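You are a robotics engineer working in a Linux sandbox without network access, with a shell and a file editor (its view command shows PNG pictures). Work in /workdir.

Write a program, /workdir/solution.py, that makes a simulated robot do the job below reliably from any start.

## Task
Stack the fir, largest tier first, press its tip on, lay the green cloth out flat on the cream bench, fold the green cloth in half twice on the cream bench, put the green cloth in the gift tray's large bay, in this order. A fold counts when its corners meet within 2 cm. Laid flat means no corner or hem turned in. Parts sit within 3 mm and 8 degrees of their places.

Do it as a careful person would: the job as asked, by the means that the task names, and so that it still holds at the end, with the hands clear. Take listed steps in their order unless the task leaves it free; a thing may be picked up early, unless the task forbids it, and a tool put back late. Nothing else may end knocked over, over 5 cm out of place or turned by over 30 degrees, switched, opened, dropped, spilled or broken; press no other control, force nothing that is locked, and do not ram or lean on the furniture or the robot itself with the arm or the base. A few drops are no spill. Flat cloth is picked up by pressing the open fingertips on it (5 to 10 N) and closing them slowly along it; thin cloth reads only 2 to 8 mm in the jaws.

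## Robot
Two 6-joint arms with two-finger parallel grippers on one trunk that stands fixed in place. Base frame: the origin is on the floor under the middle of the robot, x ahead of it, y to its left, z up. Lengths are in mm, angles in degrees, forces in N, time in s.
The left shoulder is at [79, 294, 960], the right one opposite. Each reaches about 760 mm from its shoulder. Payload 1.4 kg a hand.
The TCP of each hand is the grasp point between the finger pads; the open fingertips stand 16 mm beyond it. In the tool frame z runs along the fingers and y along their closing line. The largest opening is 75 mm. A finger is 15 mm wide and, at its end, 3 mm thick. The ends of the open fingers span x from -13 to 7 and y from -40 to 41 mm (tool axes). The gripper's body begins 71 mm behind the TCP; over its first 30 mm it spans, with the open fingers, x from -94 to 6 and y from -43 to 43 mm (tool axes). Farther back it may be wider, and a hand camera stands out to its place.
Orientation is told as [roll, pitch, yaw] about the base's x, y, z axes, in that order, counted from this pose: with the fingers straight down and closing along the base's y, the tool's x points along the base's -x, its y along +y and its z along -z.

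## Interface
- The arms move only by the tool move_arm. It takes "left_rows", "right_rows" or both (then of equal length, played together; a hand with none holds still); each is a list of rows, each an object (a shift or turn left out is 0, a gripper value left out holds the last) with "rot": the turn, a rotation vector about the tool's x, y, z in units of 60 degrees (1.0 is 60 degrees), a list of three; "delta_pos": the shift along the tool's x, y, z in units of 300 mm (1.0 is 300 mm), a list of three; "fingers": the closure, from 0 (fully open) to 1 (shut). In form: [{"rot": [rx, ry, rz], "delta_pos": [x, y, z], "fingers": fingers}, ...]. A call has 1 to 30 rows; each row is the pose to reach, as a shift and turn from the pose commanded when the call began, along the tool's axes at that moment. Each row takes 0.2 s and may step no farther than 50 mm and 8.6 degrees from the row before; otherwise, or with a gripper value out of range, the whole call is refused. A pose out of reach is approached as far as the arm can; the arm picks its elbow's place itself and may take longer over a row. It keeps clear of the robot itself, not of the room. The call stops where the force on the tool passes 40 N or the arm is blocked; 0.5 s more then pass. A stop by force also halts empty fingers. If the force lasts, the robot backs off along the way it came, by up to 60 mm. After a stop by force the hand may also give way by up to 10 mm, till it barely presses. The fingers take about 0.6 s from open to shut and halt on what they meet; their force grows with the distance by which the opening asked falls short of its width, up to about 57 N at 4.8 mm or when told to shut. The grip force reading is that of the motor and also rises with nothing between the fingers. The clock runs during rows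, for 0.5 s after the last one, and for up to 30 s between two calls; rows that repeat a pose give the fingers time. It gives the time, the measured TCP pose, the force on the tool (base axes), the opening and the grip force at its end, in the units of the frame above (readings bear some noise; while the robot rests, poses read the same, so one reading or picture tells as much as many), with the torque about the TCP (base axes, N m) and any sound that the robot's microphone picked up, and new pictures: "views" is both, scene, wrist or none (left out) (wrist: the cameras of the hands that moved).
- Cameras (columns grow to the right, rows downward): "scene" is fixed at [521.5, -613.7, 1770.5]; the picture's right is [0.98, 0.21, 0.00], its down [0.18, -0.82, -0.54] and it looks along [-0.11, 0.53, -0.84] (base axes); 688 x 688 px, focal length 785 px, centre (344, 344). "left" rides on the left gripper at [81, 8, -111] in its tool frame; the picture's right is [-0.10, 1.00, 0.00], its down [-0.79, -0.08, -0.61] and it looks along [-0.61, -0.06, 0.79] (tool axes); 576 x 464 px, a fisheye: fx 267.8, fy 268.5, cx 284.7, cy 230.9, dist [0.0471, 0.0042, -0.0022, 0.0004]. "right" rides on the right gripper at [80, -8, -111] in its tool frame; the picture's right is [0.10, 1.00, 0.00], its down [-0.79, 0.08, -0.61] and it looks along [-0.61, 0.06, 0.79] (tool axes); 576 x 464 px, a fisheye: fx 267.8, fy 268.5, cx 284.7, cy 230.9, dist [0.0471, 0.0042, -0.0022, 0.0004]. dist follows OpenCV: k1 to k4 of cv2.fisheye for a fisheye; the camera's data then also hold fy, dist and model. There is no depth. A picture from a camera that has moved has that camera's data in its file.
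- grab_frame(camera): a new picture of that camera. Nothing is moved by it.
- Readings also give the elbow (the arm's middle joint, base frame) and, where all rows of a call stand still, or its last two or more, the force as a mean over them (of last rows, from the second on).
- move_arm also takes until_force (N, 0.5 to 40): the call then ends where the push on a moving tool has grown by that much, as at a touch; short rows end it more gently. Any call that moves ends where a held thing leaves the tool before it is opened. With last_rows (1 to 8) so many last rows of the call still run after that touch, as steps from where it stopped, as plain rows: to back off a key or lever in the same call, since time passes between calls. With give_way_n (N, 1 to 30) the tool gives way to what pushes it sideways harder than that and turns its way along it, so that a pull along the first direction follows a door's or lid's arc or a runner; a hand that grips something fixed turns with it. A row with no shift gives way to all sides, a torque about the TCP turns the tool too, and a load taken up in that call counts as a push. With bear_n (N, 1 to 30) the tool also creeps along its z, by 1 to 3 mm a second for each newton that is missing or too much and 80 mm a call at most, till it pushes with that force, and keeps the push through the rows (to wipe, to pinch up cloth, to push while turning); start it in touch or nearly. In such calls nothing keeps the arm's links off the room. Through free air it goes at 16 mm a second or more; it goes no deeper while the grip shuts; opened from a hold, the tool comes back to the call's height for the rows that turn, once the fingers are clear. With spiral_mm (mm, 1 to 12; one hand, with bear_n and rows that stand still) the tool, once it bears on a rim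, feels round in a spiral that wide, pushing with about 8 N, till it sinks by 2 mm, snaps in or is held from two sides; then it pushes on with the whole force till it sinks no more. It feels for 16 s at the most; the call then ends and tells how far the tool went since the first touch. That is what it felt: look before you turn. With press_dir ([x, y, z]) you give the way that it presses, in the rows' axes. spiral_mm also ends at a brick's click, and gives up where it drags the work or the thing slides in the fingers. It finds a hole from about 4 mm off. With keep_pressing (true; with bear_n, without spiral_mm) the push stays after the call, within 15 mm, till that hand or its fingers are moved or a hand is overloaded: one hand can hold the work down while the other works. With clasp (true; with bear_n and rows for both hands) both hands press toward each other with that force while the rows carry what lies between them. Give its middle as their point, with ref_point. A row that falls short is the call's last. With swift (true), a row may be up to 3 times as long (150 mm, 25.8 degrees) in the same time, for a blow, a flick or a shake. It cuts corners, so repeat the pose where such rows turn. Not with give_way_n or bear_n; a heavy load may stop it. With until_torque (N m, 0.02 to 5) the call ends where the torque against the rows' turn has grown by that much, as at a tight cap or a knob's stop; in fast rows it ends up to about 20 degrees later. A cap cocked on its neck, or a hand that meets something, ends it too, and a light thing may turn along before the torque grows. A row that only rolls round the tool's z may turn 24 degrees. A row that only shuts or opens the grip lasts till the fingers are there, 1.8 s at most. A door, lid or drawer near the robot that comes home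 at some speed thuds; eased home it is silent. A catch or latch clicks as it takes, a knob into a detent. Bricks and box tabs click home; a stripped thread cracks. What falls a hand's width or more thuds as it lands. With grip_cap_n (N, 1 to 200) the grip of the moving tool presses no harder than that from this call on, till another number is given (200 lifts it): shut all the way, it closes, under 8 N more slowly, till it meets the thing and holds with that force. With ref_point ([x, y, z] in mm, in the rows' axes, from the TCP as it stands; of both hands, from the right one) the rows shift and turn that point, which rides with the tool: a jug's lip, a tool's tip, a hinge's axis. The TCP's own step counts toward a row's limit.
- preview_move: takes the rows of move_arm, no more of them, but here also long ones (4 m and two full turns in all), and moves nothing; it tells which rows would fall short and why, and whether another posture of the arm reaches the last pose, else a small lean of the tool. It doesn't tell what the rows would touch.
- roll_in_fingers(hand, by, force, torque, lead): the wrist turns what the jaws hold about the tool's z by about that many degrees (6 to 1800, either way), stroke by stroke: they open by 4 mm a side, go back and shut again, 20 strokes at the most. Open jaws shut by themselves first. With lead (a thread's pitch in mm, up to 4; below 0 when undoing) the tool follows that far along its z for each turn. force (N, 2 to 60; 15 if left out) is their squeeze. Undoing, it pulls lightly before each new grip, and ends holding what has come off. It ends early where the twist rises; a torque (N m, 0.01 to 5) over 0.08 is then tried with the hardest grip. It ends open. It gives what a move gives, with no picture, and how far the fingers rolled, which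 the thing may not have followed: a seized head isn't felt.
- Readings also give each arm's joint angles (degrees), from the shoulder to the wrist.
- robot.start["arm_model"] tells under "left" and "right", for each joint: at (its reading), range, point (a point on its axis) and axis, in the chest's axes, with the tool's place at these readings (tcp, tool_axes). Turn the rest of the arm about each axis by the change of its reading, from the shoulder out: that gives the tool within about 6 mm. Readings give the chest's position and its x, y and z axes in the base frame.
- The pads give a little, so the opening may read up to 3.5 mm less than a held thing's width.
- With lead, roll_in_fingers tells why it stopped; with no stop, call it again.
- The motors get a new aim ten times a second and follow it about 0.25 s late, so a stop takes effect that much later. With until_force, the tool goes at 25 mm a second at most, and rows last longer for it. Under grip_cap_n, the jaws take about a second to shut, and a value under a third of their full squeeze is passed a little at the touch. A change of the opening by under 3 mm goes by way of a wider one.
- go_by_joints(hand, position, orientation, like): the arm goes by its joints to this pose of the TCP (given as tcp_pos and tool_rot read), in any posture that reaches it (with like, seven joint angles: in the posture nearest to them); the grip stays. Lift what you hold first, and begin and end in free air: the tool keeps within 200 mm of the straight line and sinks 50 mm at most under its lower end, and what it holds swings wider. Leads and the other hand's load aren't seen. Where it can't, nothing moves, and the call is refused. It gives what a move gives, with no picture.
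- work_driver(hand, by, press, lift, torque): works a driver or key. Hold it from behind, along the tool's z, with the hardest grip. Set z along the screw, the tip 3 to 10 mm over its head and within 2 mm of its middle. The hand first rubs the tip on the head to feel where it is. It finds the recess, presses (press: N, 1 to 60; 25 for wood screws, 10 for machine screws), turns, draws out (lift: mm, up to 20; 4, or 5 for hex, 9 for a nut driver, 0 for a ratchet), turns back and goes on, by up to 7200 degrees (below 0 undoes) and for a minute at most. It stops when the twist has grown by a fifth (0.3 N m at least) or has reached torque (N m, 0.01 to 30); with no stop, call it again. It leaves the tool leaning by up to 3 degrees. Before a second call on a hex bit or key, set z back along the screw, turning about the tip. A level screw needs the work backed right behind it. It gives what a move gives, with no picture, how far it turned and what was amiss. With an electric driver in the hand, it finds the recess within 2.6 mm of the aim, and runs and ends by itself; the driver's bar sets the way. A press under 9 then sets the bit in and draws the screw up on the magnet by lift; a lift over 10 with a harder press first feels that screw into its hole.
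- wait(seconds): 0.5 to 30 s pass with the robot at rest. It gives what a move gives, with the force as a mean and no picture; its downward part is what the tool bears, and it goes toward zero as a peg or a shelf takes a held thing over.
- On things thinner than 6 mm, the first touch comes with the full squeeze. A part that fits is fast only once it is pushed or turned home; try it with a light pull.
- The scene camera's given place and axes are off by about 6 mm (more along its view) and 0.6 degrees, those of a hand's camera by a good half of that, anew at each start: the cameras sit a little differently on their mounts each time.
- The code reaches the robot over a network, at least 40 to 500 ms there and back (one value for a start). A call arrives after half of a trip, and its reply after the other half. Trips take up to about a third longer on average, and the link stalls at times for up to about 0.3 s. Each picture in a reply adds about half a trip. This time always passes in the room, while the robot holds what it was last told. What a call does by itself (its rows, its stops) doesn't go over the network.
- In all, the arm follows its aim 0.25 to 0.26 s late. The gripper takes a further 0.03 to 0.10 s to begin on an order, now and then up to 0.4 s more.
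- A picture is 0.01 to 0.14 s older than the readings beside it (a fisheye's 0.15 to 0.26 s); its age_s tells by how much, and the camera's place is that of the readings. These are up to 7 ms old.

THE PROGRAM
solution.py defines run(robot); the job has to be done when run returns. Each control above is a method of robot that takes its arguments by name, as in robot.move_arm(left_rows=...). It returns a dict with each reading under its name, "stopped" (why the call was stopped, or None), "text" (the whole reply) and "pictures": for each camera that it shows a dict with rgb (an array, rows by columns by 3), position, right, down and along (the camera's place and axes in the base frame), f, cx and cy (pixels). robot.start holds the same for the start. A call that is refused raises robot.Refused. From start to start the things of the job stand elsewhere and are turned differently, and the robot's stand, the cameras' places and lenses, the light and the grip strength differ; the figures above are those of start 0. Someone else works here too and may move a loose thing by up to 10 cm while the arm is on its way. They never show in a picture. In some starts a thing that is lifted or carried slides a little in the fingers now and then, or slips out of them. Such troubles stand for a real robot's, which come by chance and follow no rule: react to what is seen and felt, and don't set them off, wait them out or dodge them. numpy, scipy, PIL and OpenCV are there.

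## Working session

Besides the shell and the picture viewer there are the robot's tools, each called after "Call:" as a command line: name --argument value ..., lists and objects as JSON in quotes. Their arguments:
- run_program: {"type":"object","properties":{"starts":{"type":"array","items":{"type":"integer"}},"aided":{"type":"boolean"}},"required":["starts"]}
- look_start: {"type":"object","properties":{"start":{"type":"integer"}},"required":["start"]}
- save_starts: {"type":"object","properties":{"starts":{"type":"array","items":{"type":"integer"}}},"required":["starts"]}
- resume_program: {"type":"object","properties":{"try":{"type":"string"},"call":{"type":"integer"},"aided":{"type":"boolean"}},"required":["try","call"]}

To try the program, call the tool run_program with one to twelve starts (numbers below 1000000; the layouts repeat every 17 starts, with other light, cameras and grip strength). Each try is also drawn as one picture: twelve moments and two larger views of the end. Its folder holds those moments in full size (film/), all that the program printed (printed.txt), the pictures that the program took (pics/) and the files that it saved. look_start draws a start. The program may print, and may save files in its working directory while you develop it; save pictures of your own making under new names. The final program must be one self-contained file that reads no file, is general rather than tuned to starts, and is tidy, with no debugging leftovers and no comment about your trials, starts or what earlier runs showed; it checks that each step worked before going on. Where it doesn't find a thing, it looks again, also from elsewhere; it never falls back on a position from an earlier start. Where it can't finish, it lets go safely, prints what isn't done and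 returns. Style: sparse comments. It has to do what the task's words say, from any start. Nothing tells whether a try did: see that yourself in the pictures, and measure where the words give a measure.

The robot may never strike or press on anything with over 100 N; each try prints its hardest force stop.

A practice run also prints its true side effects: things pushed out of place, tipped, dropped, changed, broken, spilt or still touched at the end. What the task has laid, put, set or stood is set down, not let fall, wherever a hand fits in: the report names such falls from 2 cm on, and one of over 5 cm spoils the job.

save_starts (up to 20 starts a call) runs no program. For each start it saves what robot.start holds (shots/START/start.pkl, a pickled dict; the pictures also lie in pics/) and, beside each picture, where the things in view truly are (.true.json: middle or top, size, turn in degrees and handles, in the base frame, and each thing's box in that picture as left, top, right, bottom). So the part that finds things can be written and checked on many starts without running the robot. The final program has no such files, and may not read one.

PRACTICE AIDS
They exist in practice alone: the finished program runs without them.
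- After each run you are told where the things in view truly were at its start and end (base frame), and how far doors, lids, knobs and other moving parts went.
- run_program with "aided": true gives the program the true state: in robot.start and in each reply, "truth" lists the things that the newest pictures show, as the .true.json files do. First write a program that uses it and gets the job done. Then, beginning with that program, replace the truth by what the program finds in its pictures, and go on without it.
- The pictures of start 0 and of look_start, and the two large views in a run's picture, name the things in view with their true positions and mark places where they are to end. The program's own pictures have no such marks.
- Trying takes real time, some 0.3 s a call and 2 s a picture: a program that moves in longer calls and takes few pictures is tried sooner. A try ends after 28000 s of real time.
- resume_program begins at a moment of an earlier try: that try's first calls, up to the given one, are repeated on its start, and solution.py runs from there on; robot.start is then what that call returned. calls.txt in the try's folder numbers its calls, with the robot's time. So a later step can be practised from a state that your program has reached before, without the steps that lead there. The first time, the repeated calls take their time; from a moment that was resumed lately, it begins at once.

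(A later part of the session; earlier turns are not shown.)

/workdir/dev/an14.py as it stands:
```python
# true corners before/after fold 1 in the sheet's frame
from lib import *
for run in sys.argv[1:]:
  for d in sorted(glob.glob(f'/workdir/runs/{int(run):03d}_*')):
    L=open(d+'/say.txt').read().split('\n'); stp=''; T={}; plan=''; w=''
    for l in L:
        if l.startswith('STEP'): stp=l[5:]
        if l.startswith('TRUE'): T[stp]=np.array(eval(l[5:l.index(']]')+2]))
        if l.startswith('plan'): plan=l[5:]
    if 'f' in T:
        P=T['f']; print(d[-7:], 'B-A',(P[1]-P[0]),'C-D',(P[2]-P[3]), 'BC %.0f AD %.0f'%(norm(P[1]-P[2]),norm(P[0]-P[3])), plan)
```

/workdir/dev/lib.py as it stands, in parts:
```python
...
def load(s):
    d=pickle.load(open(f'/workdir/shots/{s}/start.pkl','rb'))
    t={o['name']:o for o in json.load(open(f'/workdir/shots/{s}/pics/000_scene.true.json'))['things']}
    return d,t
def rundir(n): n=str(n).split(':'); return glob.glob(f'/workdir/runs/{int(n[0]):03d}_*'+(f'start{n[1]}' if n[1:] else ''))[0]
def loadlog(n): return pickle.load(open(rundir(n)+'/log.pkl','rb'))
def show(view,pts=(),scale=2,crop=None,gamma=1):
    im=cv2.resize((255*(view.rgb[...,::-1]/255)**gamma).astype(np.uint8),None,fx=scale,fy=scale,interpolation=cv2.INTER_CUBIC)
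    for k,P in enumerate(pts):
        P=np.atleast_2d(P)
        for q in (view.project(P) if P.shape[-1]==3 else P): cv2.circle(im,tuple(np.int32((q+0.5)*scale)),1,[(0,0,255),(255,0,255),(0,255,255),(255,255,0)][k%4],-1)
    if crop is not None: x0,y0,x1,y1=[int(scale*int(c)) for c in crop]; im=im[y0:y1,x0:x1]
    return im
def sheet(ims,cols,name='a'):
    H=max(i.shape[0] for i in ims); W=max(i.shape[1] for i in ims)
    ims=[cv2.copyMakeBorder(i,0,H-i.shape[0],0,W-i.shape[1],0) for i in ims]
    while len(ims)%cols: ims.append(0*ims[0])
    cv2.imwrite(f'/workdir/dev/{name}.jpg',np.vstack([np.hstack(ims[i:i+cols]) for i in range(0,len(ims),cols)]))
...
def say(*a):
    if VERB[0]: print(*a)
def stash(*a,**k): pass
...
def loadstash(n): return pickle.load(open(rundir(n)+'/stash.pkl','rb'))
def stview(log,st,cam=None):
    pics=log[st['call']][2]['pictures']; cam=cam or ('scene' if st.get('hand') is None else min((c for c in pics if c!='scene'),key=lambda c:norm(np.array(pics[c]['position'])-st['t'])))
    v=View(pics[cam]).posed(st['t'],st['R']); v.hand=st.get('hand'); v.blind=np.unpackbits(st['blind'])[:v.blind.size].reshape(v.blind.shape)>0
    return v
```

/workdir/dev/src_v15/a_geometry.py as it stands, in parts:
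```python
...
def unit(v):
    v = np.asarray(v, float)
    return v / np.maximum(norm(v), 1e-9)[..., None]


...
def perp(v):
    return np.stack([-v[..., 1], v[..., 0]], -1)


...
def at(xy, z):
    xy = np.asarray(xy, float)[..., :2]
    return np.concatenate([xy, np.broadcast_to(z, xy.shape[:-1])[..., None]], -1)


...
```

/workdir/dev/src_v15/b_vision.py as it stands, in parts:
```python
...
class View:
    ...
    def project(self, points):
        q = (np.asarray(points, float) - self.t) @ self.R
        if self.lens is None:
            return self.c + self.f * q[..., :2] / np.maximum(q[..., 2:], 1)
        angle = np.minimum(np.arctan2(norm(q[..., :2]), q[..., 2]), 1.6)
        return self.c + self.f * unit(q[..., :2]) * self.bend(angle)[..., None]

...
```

Call:
run_program --starts '[108,115,116,117,118,119,120,121,122,123,125,126]' --aided true

```text
start 108: the program ran to its end; ended at 584 s after 263 calls; force stops 0; side effects: none; picture: runs/055_start108/film.png
truly, at the start (base frame, mm): largest fir tier middle [322.0, -98.0, 748.0], turned 154.0 degrees; large fir tier middle [421.0, -122.0, 748.0], turned -50.0 degrees; middle fir tier middle [262.0, -177.0, 748.0], turned -172.0 degrees; small fir tier middle [394.0, -227.0, 748.0], turned 60.0 degrees; smallest fir tier middle [479.0, -220.0, 748.0], turned 55.0 degrees; fir tip middle [537.0, -111.0, 755.0], turned -38.0 degrees; green cloth middle [386.0, 126.0, 742.0], its own corners [[197.0, 222.0, 741.0], [466.0, 116.0, 742.0], [591.0, 53.0, 741.0], [427.0, 164.0, 741.0]], 65% lying open; cream bench top [457.0, -95.0, 740.0], turned -90.0 degrees; gift tray's large bay top [432.0, -390.0, 745.0], turned -90.0 degrees; fir tree foot middle [267.0, -340.0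, 809.0], turned -90.0 degrees; gift tray middle [382.0, -390.0, 755.0], turned -90.0 degrees
truly, at the end (base frame, mm): largest fir tier middle [268.0, -342.0, 787.0], turned 104.0 degrees; large fir tier middle [268.0, -342.0, 804.0], turned -108.0 degrees; middle fir tier middle [268.0, -342.0, 821.0], turned 144.0 degrees; small fir tier middle [268.0, -342.0, 838.0], turned 35.0 degrees; smallest fir tier middle [268.0, -342.0, 855.0], turned -8.0 degrees; fir tip middle [268.0, -342.0, 879.0], turned -131.0 degrees; green cloth middle [445.0, -397.0, 749.0], its own corners [[378.0, -304.0, 746.0], [373.0, -307.0, 746.0], [376.0, -305.0, 747.0], [380.0, -313.0, 748.0]], 27% lying open; cream bench top [457.0, -95.0, 740.0], turned -90.0 degrees; gift tray's large bay top [432.0, -390.0, 745.0], turned -90.0 degrees; fir tree foot middle [268.0, -341.0, 809.0], turned -90.0 degrees; gift tray middle [382.0, -390.0, 755.0], turned -90.0 degrees

start 115: the program ran to its end; ended at 625 s after 263 calls; force stops 0; side effects: none; picture: runs/055_start115/film.png
truly, at the start (base frame, mm): largest fir tier middle [333.0, -121.0, 748.0], turned -88.0 degrees; large fir tier middle [541.0, -78.0, 748.0], turned 85.0 degrees; middle fir tier middle [263.0, -8.0, 748.0], turned -1.0 degrees; small fir tier middle [352.0, -41.0, 748.0], turned 48.0 degrees; smallest fir tier middle [480.0, 8.0, 748.0], turned 116.0 degrees; fir tip middle [393.0, -120.0, 755.0], turned 9.0 degrees; green cloth middle [378.0, 235.0, 742.0], its own corners [[210.0, 365.0, 741.0], [454.0, 210.0, 742.0], [566.0, 125.0, 741.0], [426.0, 264.0, 741.0]], 65% lying open; cream bench top [457.0, 5.0, 740.0], turned -90.0 degrees; gift tray's large bay top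 [432.0, -290.0, 745.0], turned -90.0 degrees; fir tree foot middle [267.0, -240.0, 809.0], turned -90.0 degrees; gift tray middle [382.0, -290.0, 755.0], turned -90.0 degrees
truly, at the end (base frame, mm): largest fir tier middle [268.0, -241.0, 787.0], turned -174.0 degrees; large fir tier middle [268.0, -240.0, 804.0], turned 17.0 degrees; middle fir tier middle [267.0, -241.0, 821.0], turned -36.0 degrees; small fir tier middle [267.0, -241.0, 838.0], turned 3.0 degrees; smallest fir tier middle [268.0, -240.0, 855.0], turned 37.0 degrees; fir tip middle [267.0, -240.0, 879.0], turned -11.0 degrees; green cloth middle [437.0, -289.0, 749.0], its own corners [[366.0, -198.0, 746.0], [362.0, -202.0, 746.0], [365.0, -200.0, 747.0], [370.0, -208.0, 750.0]], 26% lying open; cream bench top [457.0, 5.0, 740.0], turned -90.0 degrees; gift tray's large bay top [432.0, -290.0, 745.0], turned -90.0 degrees; fir tree foot middle [267.0, -240.0, 809.0], turned -90.0 degrees; gift tray middle [382.0, -290.0, 755.0], turned -90.0 degrees

start 116: the program ran to its end; ended at 671 s after 281 calls; force stops 0; side effects: none; picture: runs/055_start116/film.png
truly, at the start (base frame, mm): largest fir tier middle [437.0, -62.0, 748.0], turned 166.0 degrees; large fir tier middle [665.0, -67.0, 748.0], turned 126.0 degrees; middle fir tier middle [244.0, -120.0, 748.0], turned 87.0 degrees; small fir tier middle [312.0, -40.0, 748.0], turned 161.0 degrees; smallest fir tier middle [513.0, -63.0, 748.0], turned 153.0 degrees; fir tip middle [573.0, -62.0, 755.0], turned -71.0 degrees; green cloth middle [457.0, 208.0, 742.0], its own corners [[320.0, 371.0, 741.0], [526.0, 168.0, 742.0], [617.0, 61.0, 741.0], [509.0, 228.0, 741.0]], 64% lying open; cream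 bench top [507.0, 5.0, 740.0], turned -90.0 degrees; gift tray's large bay top [482.0, -290.0, 745.0], turned -90.0 degrees; fir tree foot middle [317.0, -240.0, 809.0], turned -90.0 degrees; gift tray middle [432.0, -290.0, 755.0], turned -90.0 degrees
truly, at the end (base frame, mm): largest fir tier middle [319.0, -241.0, 787.0], turned 117.0 degrees; large fir tier middle [319.0, -241.0, 804.0], turned 69.0 degrees; middle fir tier middle [319.0, -241.0, 821.0], turned 77.0 degrees; small fir tier middle [319.0, -241.0, 838.0], turned 129.0 degrees; smallest fir tier middle [319.0, -241.0, 855.0], turned 88.0 degrees; fir tip middle [318.0, -240.0, 880.0], turned -164.0 degrees; green cloth middle [484.0, -285.0, 749.0], its own corners [[419.0, -190.0, 746.0], [415.0, -193.0, 746.0], [413.0, -188.0, 748.0], [414.0, -216.0, 751.0]], 28% lying open; cream bench top [507.0, 5.0, 740.0], turned -90.0 degrees; gift tray's large bay top [482.0, -290.0, 745.0], turned -90.0 degrees; fir tree foot middle [318.0, -240.0, 809.0], turned -90.0 degrees; gift tray middle [432.0, -290.0, 755.0], turned -90.0 degrees

start 117: the program ran to its end; ended at 995 s after 482 calls; force stops 0; side effects: none; picture: runs/055_start117/film.png
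truly, at the start (base frame, mm): largest fir tier middle [401.0, -59.0, 748.0], turned -110.0 degrees; large fir tier middle [649.0, 44.0, 748.0], turned -144.0 degrees; middle fir tier middle [311.0, -34.0, 748.0], turned 90.0 degrees; small fir tier middle [550.0, 18.0, 748.0], turned -8.0 degrees; smallest fir tier middle [448.0, 33.0, 748.0], turned 122.0 degrees; fir tip middle [616.0, -71.0, 755.0], turned -136.0 degrees; green cloth middle [543.0, 253.0, 742.0], its own corners [[351.0, 344.0, 741.0], [623.0, 245.0, 742.0], [750.0, 186.0, 741.0], [583.0, 292.0, 741.0]], 65% lying open; cream bench top [557.0, 55.0, 740.0], turned -90.0 degrees; gift tray's large bay top [532.0, -240.0, 745.0], turned -90.0 degrees; fir tree foot middle [367.0, -190.0, 809.0], turned -90.0 degrees; gift tray middle [482.0, -240.0, 755.0], turned -90.0 degrees
truly, at the end (base frame, mm): largest fir tier middle [372.0, -194.0, 787.0], turned -78.0 degrees; large fir tier middle [372.0, -194.0, 804.0], turned 154.0 degrees; middle fir tier middle [372.0, -194.0, 821.0], turned 72.0 degrees; small fir tier middle [372.0, -194.0, 838.0], turned 12.0 degrees; smallest fir tier middle [372.0, -194.0, 855.0], turned 59.0 degrees; fir tip middle [372.0, -195.0, 879.0], turned 170.0 degrees; green cloth middle [527.0, -248.0, 750.0], its own corners [[465.0, -153.0, 747.0], [459.0, -173.0, 748.0], [470.0, -143.0, 746.0], [460.0, -156.0, 746.0]], 27% lying open; cream bench top [557.0, 55.0, 740.0], turned -90.0 degrees; gift tray's large bay top [532.0, -240.0, 745.0], turned -90.0 degrees; fir tree foot middle [372.0, -195.0, 809.0], turned -90.0 degrees; gift tray middle [482.0, -240.0, 755.0], turned -90.0 degrees

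start 118: the program ran to its end; ended at 594 s after 256 calls; force stops 0; side effects: none; picture: runs/055_start118/film.png
truly, at the start (base frame, mm): largest fir tier middle [330.0, -145.0, 748.0], turned 59.0 degrees; large fir tier middle [505.0, -100.0, 748.0], turned -123.0 degrees; middle fir tier middle [244.0, -79.0, 748.0], turned -62.0 degrees; small fir tier middle [335.0, -59.0, 748.0], turned 7.0 degrees; smallest fir tier middle [427.0, -69.0, 748.0], turned -146.0 degrees; fir tip middle [202.0, -183.0, 755.0], turned -64.0 degrees; green cloth middle [446.0, 168.0, 742.0], its own corners [[269.0, 287.0, 741.0], [523.0, 149.0, 742.0], [640.0, 70.0, 741.0], [491.0, 201.0, 741.0]], 64% lying open; cream bench top [457.0, -45.0, 740.0], turned -90.0 degrees; gift tray's large bay top [432.0, -340.0, 745.0], turned -90.0 degrees; fir tree foot middle [267.0, -290.0, 809.0], turned -90.0 degrees; gift tray middle [382.0, -340.0, 755.0], turned -90.0 degrees
truly, at the end (base frame, mm): largest fir tier middle [267.0, -292.0, 787.0], turned 31.0 degrees; large fir tier middle [267.0, -292.0, 804.0], turned 163.0 degrees; middle fir tier middle [267.0, -292.0, 821.0], turned -83.0 degrees; small fir tier middle [267.0, -291.0, 838.0], turned -33.0 degrees; smallest fir tier middle [267.0, -292.0, 855.0], turned 159.0 degrees; fir tip middle [267.0, -292.0, 879.0], turned -32.0 degrees; green cloth middle [441.0, -342.0, 748.0], its own corners [[377.0, -249.0, 746.0], [372.0, -251.0, 746.0], [368.0, -253.0, 746.0], [367.0, -264.0, 748.0]], 28% lying open; cream bench top [457.0, -45.0, 740.0], turned -90.0 degrees; gift tray's large bay top [432.0, -340.0, 745.0], turned -90.0 degrees; gift tray middle [382.0, -340.0, 755.0],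 turned -90.0 degrees; fir tree foot middle [266.0, -292.0, 809.0], turned -90.0 degrees

start 119: the program ran to its end; ended at 670 s after 289 calls; force stops 0; side effects: none; picture: runs/055_start119/film.png
truly, at the start (base frame, mm): largest fir tier middle [271.0, 13.0, 748.0], turned 148.0 degrees; large fir tier middle [526.0, -22.0, 748.0], turned -95.0 degrees; middle fir tier middle [359.0, 57.0, 748.0], turned -61.0 degrees; small fir tier middle [607.0, -56.0, 748.0], turned -74.0 degrees; smallest fir tier middle [395.0, -83.0, 748.0], turned -167.0 degrees; fir tip middle [454.0, -74.0, 755.0], turned 111.0 degrees; green cloth middle [484.0, 314.0, 742.0], its own corners [[339.0, 470.0, 741.0], [555.0, 278.0, 742.0], [652.0, 176.0, 741.0], [537.0, 335.0, 741.0]], 65% lying open; cream bench top [507.0, 55.0, 740.0], turned -90.0 degrees; gift tray's large bay top [482.0, -240.0, 745.0], turned -90.0 degrees; fir tree foot middle [317.0, -190.0, 809.0], turned -90.0 degrees; gift tray middle [432.0, -240.0, 755.0], turned -90.0 degrees
truly, at the end (base frame, mm): largest fir tier middle [318.0, -192.0, 787.0], turned 169.0 degrees; large fir tier middle [318.0, -193.0, 804.0], turned -150.0 degrees; middle fir tier middle [318.0, -193.0, 821.0], turned -116.0 degrees; small fir tier middle [318.0, -192.0, 838.0], turned -164.0 degrees; smallest fir tier middle [318.0, -192.0, 855.0], turned 144.0 degrees; fir tip middle [318.0, -192.0, 879.0], turned 85.0 degrees; green cloth middle [491.0, -240.0, 749.0], its own corners [[431.0, -142.0, 746.0], [427.0, -147.0, 746.0], [428.0, -139.0, 746.0], [428.0, -158.0, 751.0]], 28% lying open; cream bench top [507.0, 55.0, 740.0], turned -90.0 degrees; gift tray's large bay top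 [482.0, -240.0, 745.0], turned -90.0 degrees; fir tree foot middle [318.0, -192.0, 809.0], turned -90.0 degrees; gift tray middle [432.0, -240.0, 755.0], turned -90.0 degrees

start 120: the program ran to its end; ended at 567 s after 277 calls; force stops 0; side effects: none; picture: runs/055_start120/film.png
truly, at the start (base frame, mm): largest fir tier middle [375.0, -70.0, 748.0], turned -91.0 degrees; large fir tier middle [572.0, -104.0, 748.0], turned 12.0 degrees; middle fir tier middle [238.0, -157.0, 748.0], turned -81.0 degrees; small fir tier middle [218.0, -70.0, 748.0], turned -119.0 degrees; smallest fir tier middle [432.0, -144.0, 748.0], turned -145.0 degrees; fir tip middle [357.0, -156.0, 755.0], turned 7.0 degrees; green cloth middle [472.0, 143.0, 742.0], its own corners [[288.0, 251.0, 741.0], [550.0, 129.0, 742.0], [672.0, 55.0, 741.0], [516.0, 178.0, 741.0]], 65% lying open; cream bench top [457.0, -45.0, 740.0], turned -90.0 degrees; gift tray's large bay top [432.0, -340.0, 745.0], turned -90.0 degrees; fir tree foot middle [267.0, -290.0, 809.0], turned -90.0 degrees; gift tray middle [382.0, -340.0, 755.0], turned -90.0 degrees
truly, at the end (base frame, mm): largest fir tier middle [268.0, -290.0, 787.0], turned -144.0 degrees; large fir tier middle [268.0, -290.0, 804.0], turned -66.0 degrees; middle fir tier middle [268.0, -290.0, 821.0], turned -84.0 degrees; small fir tier middle [268.0, -290.0, 838.0], turned -103.0 degrees; smallest fir tier middle [268.0, -290.0, 855.0], turned -179.0 degrees; fir tip middle [267.0, -290.0, 879.0], turned -15.0 degrees; green cloth middle [441.0, -344.0, 748.0], its own corners [[377.0, -250.0, 746.0], [373.0, -250.0, 746.0], [372.0, -251.0, 747.0], [375.0, -259.0, 748.0]], 27% lying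 open; cream bench top [457.0, -45.0, 740.0], turned -90.0 degrees; gift tray's large bay top [432.0, -340.0, 745.0], turned -90.0 degrees; fir tree foot middle [268.0, -290.0, 809.0], turned -90.0 degrees; gift tray middle [382.0, -340.0, 755.0], turned -90.0 degrees

start 121: the program ran to its end; ended at 591 s after 276 calls; force stops 0; side effects: none; picture: runs/055_start121/film.png
truly, at the start (base frame, mm): largest fir tier middle [478.0, -87.0, 748.0], turned 127.0 degrees; large fir tier middle [691.0, -71.0, 748.0], turned -129.0 degrees; middle fir tier middle [393.0, -137.0, 748.0], turned 168.0 degrees; small fir tier middle [556.0, -177.0, 748.0], turned -100.0 degrees; smallest fir tier middle [566.0, -78.0, 748.0], turned 65.0 degrees; fir tip middle [331.0, -121.0, 755.0], turned -26.0 degrees; green cloth middle [519.0, 178.0, 742.0], its own corners [[338.0, 290.0, 741.0], [597.0, 162.0, 742.0], [717.0, 88.0, 741.0], [563.0, 213.0, 741.0]], 65% lying open; cream bench top [557.0, -45.0, 740.0], turned -90.0 degrees; gift tray's large bay top [532.0, -340.0, 745.0], turned -90.0 degrees; fir tree foot middle [367.0, -290.0, 809.0], turned -90.0 degrees; gift tray middle [482.0, -340.0, 755.0], turned -90.0 degrees
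truly, at the end (base frame, mm): largest fir tier middle [368.0, -289.0, 787.0], turned 64.0 degrees; large fir tier middle [368.0, -290.0, 804.0], turned 173.0 degrees; middle fir tier middle [367.0, -290.0, 821.0], turned 172.0 degrees; small fir tier middle [367.0, -290.0, 838.0], turned -154.0 degrees; smallest fir tier middle [367.0, -290.0, 855.0], turned 1.0 degrees; fir tip middle [367.0, -289.0, 880.0], turned -47.0 degrees; green cloth middle [533.0, -346.0, 749.0], its own corners [[458.0, -263.0, 746.0], [454.0, -263.0, 747.0], [456.0, -255.0, 747.0], [461.0, -274.0, 750.0]], 28% lying open; cream bench top [557.0, -45.0, 740.0], turned -90.0 degrees; gift tray's large bay top [532.0, -340.0, 745.0], turned -90.0 degrees; fir tree foot middle [367.0, -290.0, 809.0], turned -90.0 degrees; gift tray middle [482.0, -340.0, 755.0], turned -90.0 degrees

start 122: the program ran to its end; ended at 622 s after 266 calls; force stops 0; side effects: none; picture: runs/055_start122/film.png
truly, at the start (base frame, mm): largest fir tier middle [432.0, -137.0, 748.0], turned -89.0 degrees; large fir tier middle [564.0, -148.0, 748.0], turned -126.0 degrees; middle fir tier middle [327.0, -132.0, 748.0], turned 52.0 degrees; small fir tier middle [583.0, -225.0, 748.0], turned -55.0 degrees; smallest fir tier middle [685.0, -131.0, 748.0], turned 111.0 degrees; fir tip middle [463.0, -201.0, 755.0], turned -3.0 degrees; green cloth middle [538.0, 130.0, 742.0], its own corners [[334.0, 189.0, 741.0], [617.0, 135.0, 742.0], [753.0, 97.0, 741.0], [573.0, 173.0, 741.0]], 65% lying open; cream bench top [557.0, -95.0, 740.0], turned -90.0 degrees; gift tray's large bay top [532.0, -390.0, 745.0], turned -90.0 degrees; fir tree foot middle [367.0, -340.0, 809.0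], turned -90.0 degrees; gift tray middle [482.0, -390.0, 755.0], turned -90.0 degrees
truly, at the end (base frame, mm): largest fir tier middle [368.0, -340.0, 787.0], turned -121.0 degrees; large fir tier middle [368.0, -341.0, 804.0], turned 168.0 degrees; middle fir tier middle [368.0, -341.0, 821.0], turned 33.0 degrees; small fir tier middle [368.0, -340.0, 838.0], turned -110.0 degrees; smallest fir tier middle [368.0, -340.0, 855.0], turned 38.0 degrees; fir tip middle [367.0, -341.0, 879.0], turned -25.0 degrees; green cloth middle [546.0, -382.0, 748.0], its own corners [[483.0, -287.0, 746.0], [479.0, -289.0, 746.0], [478.0, -288.0, 747.0], [477.0, -295.0, 748.0]], 27% lying open; cream bench top [557.0, -95.0, 740.0], turned -90.0 degrees; gift tray's large bay top [532.0, -390.0, 745.0], turned -90.0 degrees; fir tree foot middle [367.0, -341.0, 809.0], turned -90.0 degrees; gift tray middle [482.0, -390.0, 755.0], turned -90.0 degrees

start 123: the program ran to its end; ended at 597 s after 274 calls; force stops 0; side effects: none; picture: runs/055_start123/film.png
truly, at the start (base frame, mm): largest fir tier middle [334.0, -164.0, 748.0], turned -70.0 degrees; large fir tier middle [597.0, -58.0, 748.0], turned 154.0 degrees; middle fir tier middle [245.0, -145.0, 748.0], turned 63.0 degrees; small fir tier middle [486.0, -80.0, 748.0], turned 93.0 degrees; smallest fir tier middle [414.0, -61.0, 748.0], turned -105.0 degrees; fir tip middle [256.0, -76.0, 755.0], turned 159.0 degrees; green cloth middle [432.0, 202.0, 742.0], its own corners [[277.0, 347.0, 741.0], [506.0, 171.0, 742.0], [609.0, 76.0, 741.0], [483.0, 227.0, 741.0]], 65% lying open; cream bench top [457.0, -45.0, 740.0], turned -90.0 degrees; gift tray's large bay top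 [432.0, -340.0, 745.0], turned -90.0 degrees; fir tree foot middle [267.0, -290.0, 809.0], turned -90.0 degrees; gift tray middle [382.0, -340.0, 755.0], turned -90.0 degrees
truly, at the end (base frame, mm): largest fir tier middle [267.0, -290.0, 787.0], turned -105.0 degrees; large fir tier middle [267.0, -290.0, 804.0], turned 79.0 degrees; middle fir tier middle [267.0, -290.0, 821.0], turned 42.0 degrees; small fir tier middle [267.0, -290.0, 838.0], turned 29.0 degrees; smallest fir tier middle [267.0, -290.0, 855.0], turned -168.0 degrees; fir tip middle [267.0, -291.0, 879.0], turned 124.0 degrees; green cloth middle [441.0, -345.0, 749.0], its own corners [[378.0, -250.0, 746.0], [370.0, -251.0, 746.0], [369.0, -254.0, 747.0], [379.0, -261.0, 750.0]], 26% lying open; cream bench top [457.0, -45.0, 740.0], turned -90.0 degrees; gift tray's large bay top [432.0, -340.0, 745.0], turned -90.0 degrees; fir tree foot middle [267.0, -290.0, 809.0], turned -90.0 degrees; gift tray middle [382.0, -340.0, 755.0], turned -90.0 degrees

start 125: the program ran to its end; ended at 705 s after 293 calls; force stops 0; side effects: none; picture: runs/055_start125/film.png
truly, at the start (base frame, mm): largest fir tier middle [322.0, -98.0, 748.0], turned 154.0 degrees; large fir tier middle [421.0, -122.0, 748.0], turned -50.0 degrees; middle fir tier middle [262.0, -177.0, 748.0], turned -172.0 degrees; small fir tier middle [394.0, -227.0, 748.0], turned 60.0 degrees; smallest fir tier middle [479.0, -220.0, 748.0], turned 55.0 degrees; fir tip middle [537.0, -111.0, 755.0], turned -38.0 degrees; green cloth middle [386.0, 126.0, 742.0], its own corners [[197.0, 222.0, 741.0], [466.0, 116.0, 742.0], [591.0, 53.0, 741.0], [427.0, 164.0, 741.0]], 65% lying open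; cream bench top [457.0, -95.0, 740.0], turned -90.0 degrees; gift tray's large bay top [432.0, -390.0, 745.0], turned -90.0 degrees; fir tree foot middle [267.0, -340.0, 809.0], turned -90.0 degrees; gift tray middle [382.0, -390.0, 755.0], turned -90.0 degrees
truly, at the end (base frame, mm): largest fir tier middle [267.0, -342.0, 787.0], turned 104.0 degrees; large fir tier middle [267.0, -342.0, 804.0], turned -109.0 degrees; middle fir tier middle [266.0, -342.0, 821.0], turned 143.0 degrees; small fir tier middle [267.0, -342.0, 838.0], turned 35.0 degrees; smallest fir tier middle [267.0, -342.0, 855.0], turned -8.0 degrees; fir tip middle [267.0, -342.0, 879.0], turned -120.0 degrees; green cloth middle [442.0, -389.0, 749.0], its own corners [[376.0, -295.0, 746.0], [369.0, -298.0, 746.0], [370.0, -298.0, 747.0], [378.0, -308.0, 750.0]], 27% lying open; cream bench top [457.0, -95.0, 740.0], turned -90.0 degrees; gift tray's large bay top [432.0, -390.0, 745.0], turned -90.0 degrees; fir tree foot middle [267.0, -342.0, 809.0], turned -90.0 degrees; gift tray middle [382.0, -390.0, 755.0], turned -90.0 degrees

start 126: the program ran to its end; ended at 627 s after 310 calls; force stops 0; side effects: none; picture: runs/055_start126/film.png
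truly, at the start (base frame, mm): largest fir tier middle [641.0, -30.0, 748.0], turned -56.0 degrees; large fir tier middle [544.0, 17.0, 748.0], turned 99.0 degrees; middle fir tier middle [354.0, -75.0, 748.0], turned 154.0 degrees; small fir tier middle [446.0, 55.0, 748.0], turned 50.0 degrees; smallest fir tier middle [513.0, -57.0, 748.0], turned 66.0 degrees; fir tip middle [325.0, 54.0, 755.0], turned -18.0 degrees; green cloth middle [519.0, 316.0, 742.0], its own corners [[353.0, 448.0, 741.0], [595.0, 290.0, 742.0], [705.0, 203.0, 741.0], [567.0, 345.0, 741.0]], 65% lying open; cream bench top [557.0, 55.0, 740.0], turned -90.0 degrees; gift tray's large bay top [532.0, -240.0, 745.0], turned -90.0 degrees; fir tree foot middle [367.0, -190.0, 809.0], turned -90.0 degrees; gift tray middle [482.0, -240.0, 755.0], turned -90.0 degrees
truly, at the end (base frame, mm): largest fir tier middle [368.0, -190.0, 787.0], turned -78.0 degrees; large fir tier middle [368.0, -190.0, 804.0], turned 73.0 degrees; middle fir tier middle [368.0, -190.0, 821.0], turned 146.0 degrees; small fir tier middle [368.0, -190.0, 838.0], turned -4.0 degrees; smallest fir tier middle [368.0, -190.0, 855.0], turned 16.0 degrees; fir tip middle [368.0, -190.0, 880.0], turned -69.0 degrees; green cloth middle [537.0, -236.0, 749.0], its own corners [[470.0, -146.0, 746.0], [466.0, -147.0, 746.0], [461.0, -147.0, 747.0], [461.0, -159.0, 748.0]], 26% lying open; cream bench top [557.0, 55.0, 740.0], turned -90.0 degrees; gift tray's large bay top [532.0, -240.0, 745.0], turned -90.0 degrees; fir tree foot middle [367.0, -190.0, 809.0], turned -90.0 degrees; gift tray middle [482.0, -240.0, 755.0], turned -90.0 degrees
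```

```bash
cd /workdir/dev; python3 rep.py 55 400; python3 an16.py 55; python3 an14.py 55 | cut -c1-60;  python3 film.py 200 6 $(for s in 108 115 116 117 118 119 120 121 122 123 125 126; do echo 55:$s; done) -t shut
```

```text
108 |b [0.65] |d S [0.65] [0.95] |d S [0.92] [1.0 z7] |f w2.0/2.0 [8,9] chk-1+5,5 |g [8,9] w2.0 <11> chk+1+2,13 |p <10> w3.5 <9> chk-2-1,5
115 |b [0.65] |d S [0.65] [0.94] |d S [0.92] [1.0 z3] |f w2.0/1.7 [9,11] chk+0+3,6 |g [9,10] [9,9] w2.0 <13> chk-2+1,7 |p <12> w3.1 <11> chk+2-2,5
116 |b [0.65] |d S [0.66] [0.96 z14] |d S [0.9] [1.0 z12] |f w2.0/2.0 [9,9] chk-2+4,6 |g [9,9] [9,10] w2.0 <12> chk-3+5,6 |p <12> <11> w2.0 <28> chk+0+0,7
117 |b RESCUE miss [0.65] |d S [0.61] S [0.63] [0.96 z13] |d S [0.79] [0.9] |d S [0.82] [0.96 z19] |d S [0.96 z16] [1.0 z7] |f w2.0/2.0 [9,14] chk+1+3,7 |g [8,14] [7,14] w2.0 <15> chk+3-2,5 |p <16> <15> w1.6 <16> w3.9 <32> chk+0+0,10
118 |b [0.64] |d S [0.65] [0.95] |d S [0.91] [1.0 z2] |f w1.9/1.9 [10,8] chk+2+2,7 |g [11,8] [11,7] w2.1 <11> chk+1+0,12 |p <15> <17> w3.2 <18> chk+0-1,5
119 |b [0.65] |d S [0.65] [0.94] |d S [0.89] S [0.9] S [0.94] [1.0 z4] |f w1.9/1.9 [12,12] chk+1+5,8 |g [12,12] [12,11] w2.2 <17> chk-1-3,5 |p <17> w2.4 <19> chk+4+3,5
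120 |b SLIP [0.65] |d S [0.65] [0.94] |d S [0.88] [1.0 z13] |f SLIP SLIP w2.0/2.0 [5,10] chk-4+3,5 |g [7,10] [7,9] w2.0 <9> chk+5+6,15 |p <9> w3.1 <9> chk-2-2,7
121 |b [0.65] |d S [0.66] [0.96 z13] |d S [0.84] [1.0 z12] |f w1.9/1.9 [9,10] chk+0+3,9 |g [9,9] w1.9 <14> chk+6+2,16 |p <12> w2.6 <20> chk-5-1,6
122 |b [0.65] |d S [0.65] [0.95] |d S [0.87] [1.0 z3] |f w1.8/1.9 [9,6] chk-1+6,4 |g [10,6] [10,5] w2.1 <12> chk+2+2,4 |p <12> w3.0 <10> chk+0-1,5
123 |b [0.65] |d S [0.65] [0.94] |d S [0.91] [1.0 z11] |f w1.7/2.0 [12,12] chk-2+2,9 |g [12,12] w2.2 <15> chk+1+0,6 |p <13> <14> w3.6 <13> chk+0+1,5
125 |b [0.65] |d S [0.64] [0.95] |d S [0.94] [1.0 z4] |f w1.8/1.8 [11,13] chk-10+4,5 |g [11,13] w2.0 <12> chk-6+9,9 |p <15> w2.4 <13> chk+3+0,5
126 |b [0.65] |d S [0.63] S [0.65] [0.94] |d S [0.89] [1.0 z13] |f w1.7/1.9 [6,7] chk-6+1,4 |g [7,7] [7,8] w2.1 <11> chk-2+8,6 |p <11> w2.7 <16> chk+6+1,5
55 108  -4,  6 -10,  4  -4, 11 <11> | -3,  6 -10,  2  -2,  7 <10> | dz 1.2 F 1 w3.5 |  -3,  5  -2,  3   6,  7 < 9>
55 115  -6,  5 -11,  5  -4, 10 <13> | -6,  5 -11,  4  -3, 12 <12> | dz 1.0 F 0 w3.1 |  -4,  4  -2,  3   6,  8 <11>
55 116  -4,  6  -9, -0   2,  4 <12> | -4,  6  -7, -2   4,  0 <11> | dz 1.1 F 1 w2.0 |  -3,  4  -5, -2  23, -0 <28>
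55 117 -10, -0  -3,  8   4, -5 <15> |-11,  1  -5,  9   3, -3 <15> | dz 1.5 F 1 w1.6 dz 2.2 F 1 w3.9 | -20,  5 -31,  9 -17, -0 <32>
55 118  -1,  7  -4, -4   4, -2 <11> | -2,  8  -3, -6   7, -6 <17> | dz 2.0 F 1 w3.2 |  -2,  5   2, -4  13, -5 <18>
55 119  -8, 10 -16,  5  -1, 11 <17> | -7, 10 -13,  2   4,  4 <17> | dz 1.0 F 1 w2.4 |  -5,  3  -8,  0  11,  2 <19>
55 120   1,  5  -5, -1   1,  6 < 9> |  1,  5  -4, -3   3,  2 < 9> | dz 1.1 F 1 w3.1 |  -0,  4   1, -1   9,  3 < 9>
55 121  -4,  5 -14, -2  -5,  2 <14> | -3,  5 -12, -4  -2, -0 <12> | dz 1.4 F 1 w2.6 |   0,  4  -8,  2  11,  6 <20>
55 122  -4,  6 -12, -0  -5,  1 <12> | -4,  7 -12, -1  -4, -1 <12> | dz 1.4 F 0 w3.0 |  -2,  4  -1, -1   6, -2 <10>
55 123  -0, 11  -3,  6   3, 14 <15> | -0, 11   1, -3   9,  5 <14> | dz 1.2 F 1 w3.6 |  -1,  8   3, -1  10,  9 <13>
55 125  -3, 10  -3, -2   5,  7 <12> | -3, 11  -3, -4   5,  5 <15> | dz 1.6 F 1 w2.4 |  -4,  7  -0,  1   9,  9 <13>
55 126  -0,  6  -7, -3  -0,  1 <11> | -2,  5  -7, -5   1, -1 <11> | dz 1.9 F 0 w2.7 |  -1,  4  -0, -5  12, -5 <16>
tart108 B-A [7 3 0] C-D [8 5 0] BC 378 AD 376 [395.5 119.2 0
tart115 B-A [6 7 0] C-D [10  5  0] BC 376 AD 378 [395.1 120.
tart116 B-A [7 5 0] C-D [7 6 0] BC 380 AD 379 [397.7 122.7 -
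tart117 B-A [-5 -7 -1] C-D [-11  -8  -1] BC 378 AD 377 [437.
tart118 B-A [10  3  0] C-D [7 4 0] BC 378 AD 377 [399.1 121.
tart119 B-A [10  7  0] C-D [9 8 0] BC 378 AD 377 [400.1 145.
tart120 B-A [ 5 -1  1] C-D [10  2  0] BC 380 AD 377 [398. 11
tart121 B-A [7 5 0] C-D [9 5 0] BC 379 AD 379 [432.5 119.2 -
tart122 B-A [8 4 0] C-D [4 4 1] BC 379 AD 379 [433.9 124.3 1
tart123 B-A [12  2  0] C-D [12  3  0] BC 379 AD 378 [399.6 1
tart125 B-A [11  3  0] C-D [12  5  0] BC 378 AD 376 [399. 12
tart126 B-A [6 2 0] C-D [7 2 0] BC 378 AD 378 [427.7 123.6 -
```

View /workdir/dev/a.jpg

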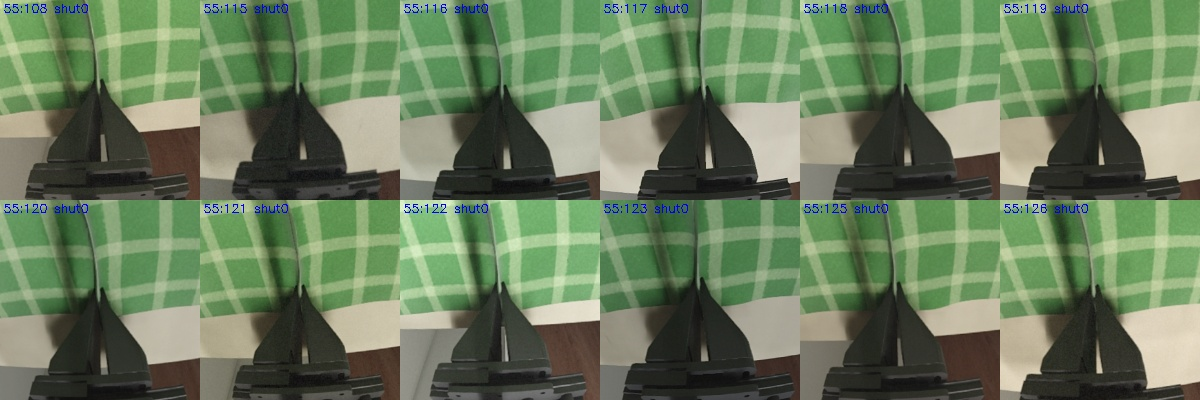

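```bash
cd /workdir/dev; cat > t.py <<'E'
from lib import *
ims=[]
for n in ('55:116','55:121','55:119','55:108','55:123'):
    log=loadlog(n); S=[s for s in loadstash(n) if s['step']=='p']
    i=[k for k,s in enumerate(S) if s['tag']=='in'][0]
    c=[s for s in S[:i] if s['tag']=='close'][-1]; v=stview(log,c); q=v.project(at(c['centre'],745.)); q=np.maximum(q,90)
    ims.append(cv2.resize(show(v,scale=1,crop=(q[0]-90,q[1]-90,q[0]+90,q[1]+90),gamma=.8),(240,240)))
    for s in S[i-1:i+1]: ims.append(show(stview(log,s),scale=1,crop=(170,20,410,260),gamma=.7))
    print(n,[s['call'] for s in S[i-2:i+1]],[l.split()[-1] for l in open(rundir(n)+'/say.txt') if l.startswith('TRUE')][-4:])
sheet([ims[3*j+i] for i in range(3) for j in range(5)],5)
E
python3 t.py
```

```text
55:116 [268, 270, 275] ['769.0', '769.0', '778.0', '778.0']
55:121 [263, 265, 270] ['772.0', '770.0', '775.0', '775.0']
55:119 [276, 278, 283] ['772.0', '771.0', '773.0', '773.0']
55:108 [251, 253, 258] ['766.0', '766.0', '766.0', '772.0']
55:123 [262, 264, 269] ['776.0', '775.0', '774.0', '772.0']
```

View /workdir/dev/a.jpg

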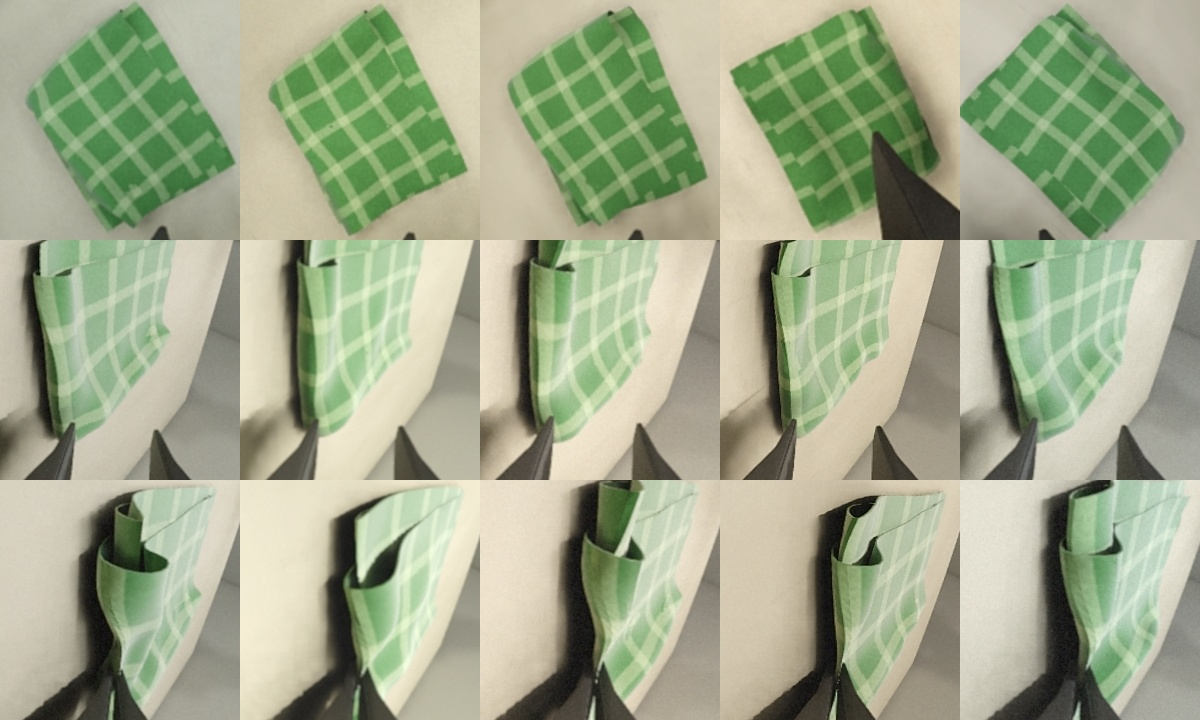

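```bash
cd /workdir/dev; cat > an22.py <<'E'
# corner offsets from A (u toward crease 2, v toward crease 1): before clamp, after clamp, at end; motion of A in the clamp
from lib import *
def cl(log,k): return next(np.array(o['own_corners']) for j in range(k,0,-1) for o in log[j][2].get('truth') or [] if o['name']=='green cloth' and log[j][2]['pictures'])
for run in sys.argv[1:]:
  for d in sorted(glob.glob(f'/workdir/runs/{int(run):03d}_*')):
    S=[s for s in pickle.load(open(d+'/stash.pkl','rb')) if s['step']=='p']; I=[k for k,s in enumerate(S) if s['tag']=='in']
    if not I: continue
    log=pickle.load(open(d+'/log.pkl','rb')); i=I[0]
    def rel(P,st):
        c=st['polys'][0]; u=max((unit(c[k]-c[k-1]) for k in range(4)),key=lambda u:-u[1]); v=perp(u)
        return (P[:,:2]-P[0,:2])@np.array([u,v]).T
    c0=[s for s in S[:i] if s['tag']=='close'][-1]; c1=[s for s in S if s['tag']=='close'][-1]
    P0,P1,P2=cl(log,S[i-1]['call']),cl(log,S[i]['call']),cl(log,c1['call']); a,b,c=rel(P0,c0),rel(P1,c0),rel(P2,c1)
    f=lambda r:' '.join('%3.0f,%3.0f'%tuple(q) for q in r[1:])
    print(d.split('start')[1].rjust(3),f(a),'| clamp',f(b-a),'A%3.0f'%(P0[0,1]-P1[0,1]),'w',log[S[i]['call']][2]['right_grip_width'],'| haul',f(c-b),'x%d'%len(I))
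E
python3 an22.py 53 54 55
```

```text
Traceback (most recent call last):
  File "/workdir/dev/an22.py", line 15, in <module>
    print(d.split('start')[1].rjust(3),f(a),'| clamp',f(b-a),'A%3.0f'%(P0[0,1]-P1[0,1]),'w',log[S[i]['call']][2]['right_grip_width'],'| haul',f(c-b),'x%d'%len(I))
                                                                                            ~~~~~~~~~~~~~~~~~~~~^^^^^^^^^^^^^^^^^^^^
KeyError: 'right_grip_width'
```

```bash
cd /workdir/dev; sed -i "s/log\[S\[i\]\['call'\]\]\[2\]\['right_grip/log[S[i]['call']-1][2]['right_grip/" an22.py; python3 an22.py 53 54 55
```

```text
101   6, -3   5, -6  14, -8 | clamp   0,  0   0,  0   1,  1 A  0 w 3.2 | haul  -1,  1   3,  4   1,  3 x1
102   5, -4   0, -4  13, -9 | clamp   0,  0  -0,  1  -0,  1 A -2 w 3.0 | haul  -1,  2   4,  4   2,  5 x1
103   4, -4   4, -4  16, -6 | clamp   0,  0   1,  1  -0,  2 A  0 w 3.2 | haul  -1,  2   1,  2  -2,  1 x1
 93   2, -4   3, -4   9,  7 | clamp   0,  0   2,  9   5, 11 A  1 w 2.4 | haul  -1,  1  -5,  1  -4,  3 x1
 94   4, -4   9, -4  17, -3 | clamp   0,  0   1,  1   0,  0 A  0 w 3.4 | haul  -0,  1  -0,  1  -2,  0 x1
 95   2, -3  -1,  1   9,  6 | clamp   0,  0   1,  1   2,  1 A  0 w 3.0 | haul   0,  0   2,  1  -2, -5 x1
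 96   7, -3   9,  3  14, 13 | clamp  -1, -0  -1, -0  -1, -0 A-10 w 0.0 | haul  -5,  2  -8, 17   6, 19 x3
 97   4, -4   6, -5  16, -5 | clamp   0,  0   0,  0   0,  0 A  0 w 3.4 | haul  -1,  1   1,  1   0,  0 x1
 98   3, -2   3,  2  11,  0 | clamp   0,  0   1,  0   0,  0 A  0 w 3.4 | haul  -0,  1   3, -1   3, -1 x1
 99   6, -4   9,  0  19,  2 | clamp   0,  0   0,  0   0,  0 A  0 w 2.6 | haul  -0,  2  -1,  1  -3, -0 x1
100  -1, -7  -6, -5   5, -3 | clamp   1,  1   1,  0  -0,  1 A  0 w 3.0 | haul   0,  0   5,  1   5,  0 x1
104   7, -4   0,  0  12,  1 | clamp  -0,  1  -1, -0  -1,  1 A -6 w 2.1 | haul  -3,  1   1,  1   2, -1 x1
105   2, -4  -2, -2   6, -3 | clamp  -0,  1  -0,  1  -0,  1 A -4 w 3.6 | haul  -1,  1   4,  3   3,  1 x1
106   1, -2  -4, -2   1, -5 | clamp   1,  0   1,  0   2,  0 A -5 w 2.4 | haul   1,  1   7,  2   6,  3 x1
108   5, -4  -9, -5   5,  6 | clamp  -1, -0  -1, -0   1,  0 A -7 w 2.8 | haul   1,  1  11,  2  14,  1 x1
109   5, -3  -2,  3  12,  3 | clamp  -1, -0  -0,  1  -0,  3 A  1 w 3.0 | haul  -0,  2   3,  0   1, -1 x1
110   1, -5  -2, -3   4, -5 | clamp  -0,  1   0,  0  -0,  1 A -2 w 3.2 | haul  -0,  2   4,  5   4,  4 x1
111   9, -4   2, -1  12, -0 | clamp   0,  0   0,  0   0, -1 A  0 w 2.9 | haul  -1,  1   4,  5   4,  3 x1
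112   1, -1  -7,  1  -2, -2 | clamp   1,  0   1,  0   1,  1 A -3 w 3.1 | haul  -1,  1   7,  2   7,  1 x1
113  13, -3  10, -0  15, -7 | clamp   1,  1  -1,  0  -1, -1 A -3 w 3.0 | haul  -6,  0 -12, -0 -14,  1 x1
114   3, -7   3, -7   9, -3 | clamp  -1, -1   1,  0   2,  0 A  1 w 3.4 | haul   1,  3   2,  6   1,  2 x1
 92   2, -4  -5, -0   3, -2 | clamp   1,  1  -0,  1   0,  0 A -3 w 2.7 | haul  -1,  1   7, -1   7, -2 x1
108   4, -6  -7, -4   2,  1 | clamp   0, -1   0,  0   1,  0 A  0 w 3.5 | haul  -0,  2   8,  2   6,  1 x1
115   6, -5  -5, -1   3,  7 | clamp   0,  0   1,  0   2, -1 A -6 w 3.1 | haul  -2,  1   6,  0   5, -2 x1
116   4, -6  -3, -8   8, -6 | clamp   0,  0  -1, -0   8,  0 A -2 w 2.0 | haul  -1,  2   2,  2  10,  1 x1
117  11, -0   6,  8  14, -3 | clamp   3, -1  -3,  2  -4,  1 A -3 w 1.6 | haul   6, -4 -13, -5  -7, -2 x2
118   2, -8  -1,-14   9,-14 | clamp  -0,  1   1,  1   2,  1 A -2 w 3.2 | haul  -0,  2   4,  4   4,  3 x1
119   8,-10  -6, -8  11, -5 | clamp   0,  0  -0,  1   2,  1 A  0 w 2.4 | haul  -2,  6   3,  4   3,  3 x1
120  -1, -5  -4, -8   2, -3 | clamp   0,  0   0,  0   0,  0 A -2 w 3.1 | haul   1,  1   6,  3   7,  2 x1
121   3, -5  -8, -9   2, -5 | clamp   0,  0   2,  2   9,  2 A -2 w 2.6 | haul  -4,  1  -2,  5   1,  5 x1
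122   4, -7  -8, -8  -0, -8 | clamp   0,  0   1,  0  -0,  1 A -8 w 3.0 | haul  -2,  3   8,  3   8,  2 x1
123   0,-11   1,-14   9, -6 | clamp   0,  0  -0,  1  -0,  2 A  0 w 3.6 | haul   1,  3   3,  4   2,  5 x1
125   3,-11   0,-15   8, -6 | clamp  -0,  1   1,  3   3,  4 A -3 w 2.4 | haul   0,  3   2,  6   2,  4 x1
126   2, -5  -5,-10   3, -6 | clamp   0,  0   0,  0   0, -1 A -2 w 2.7 | haul  -1,  1   6,  1  10, -2 x1
```

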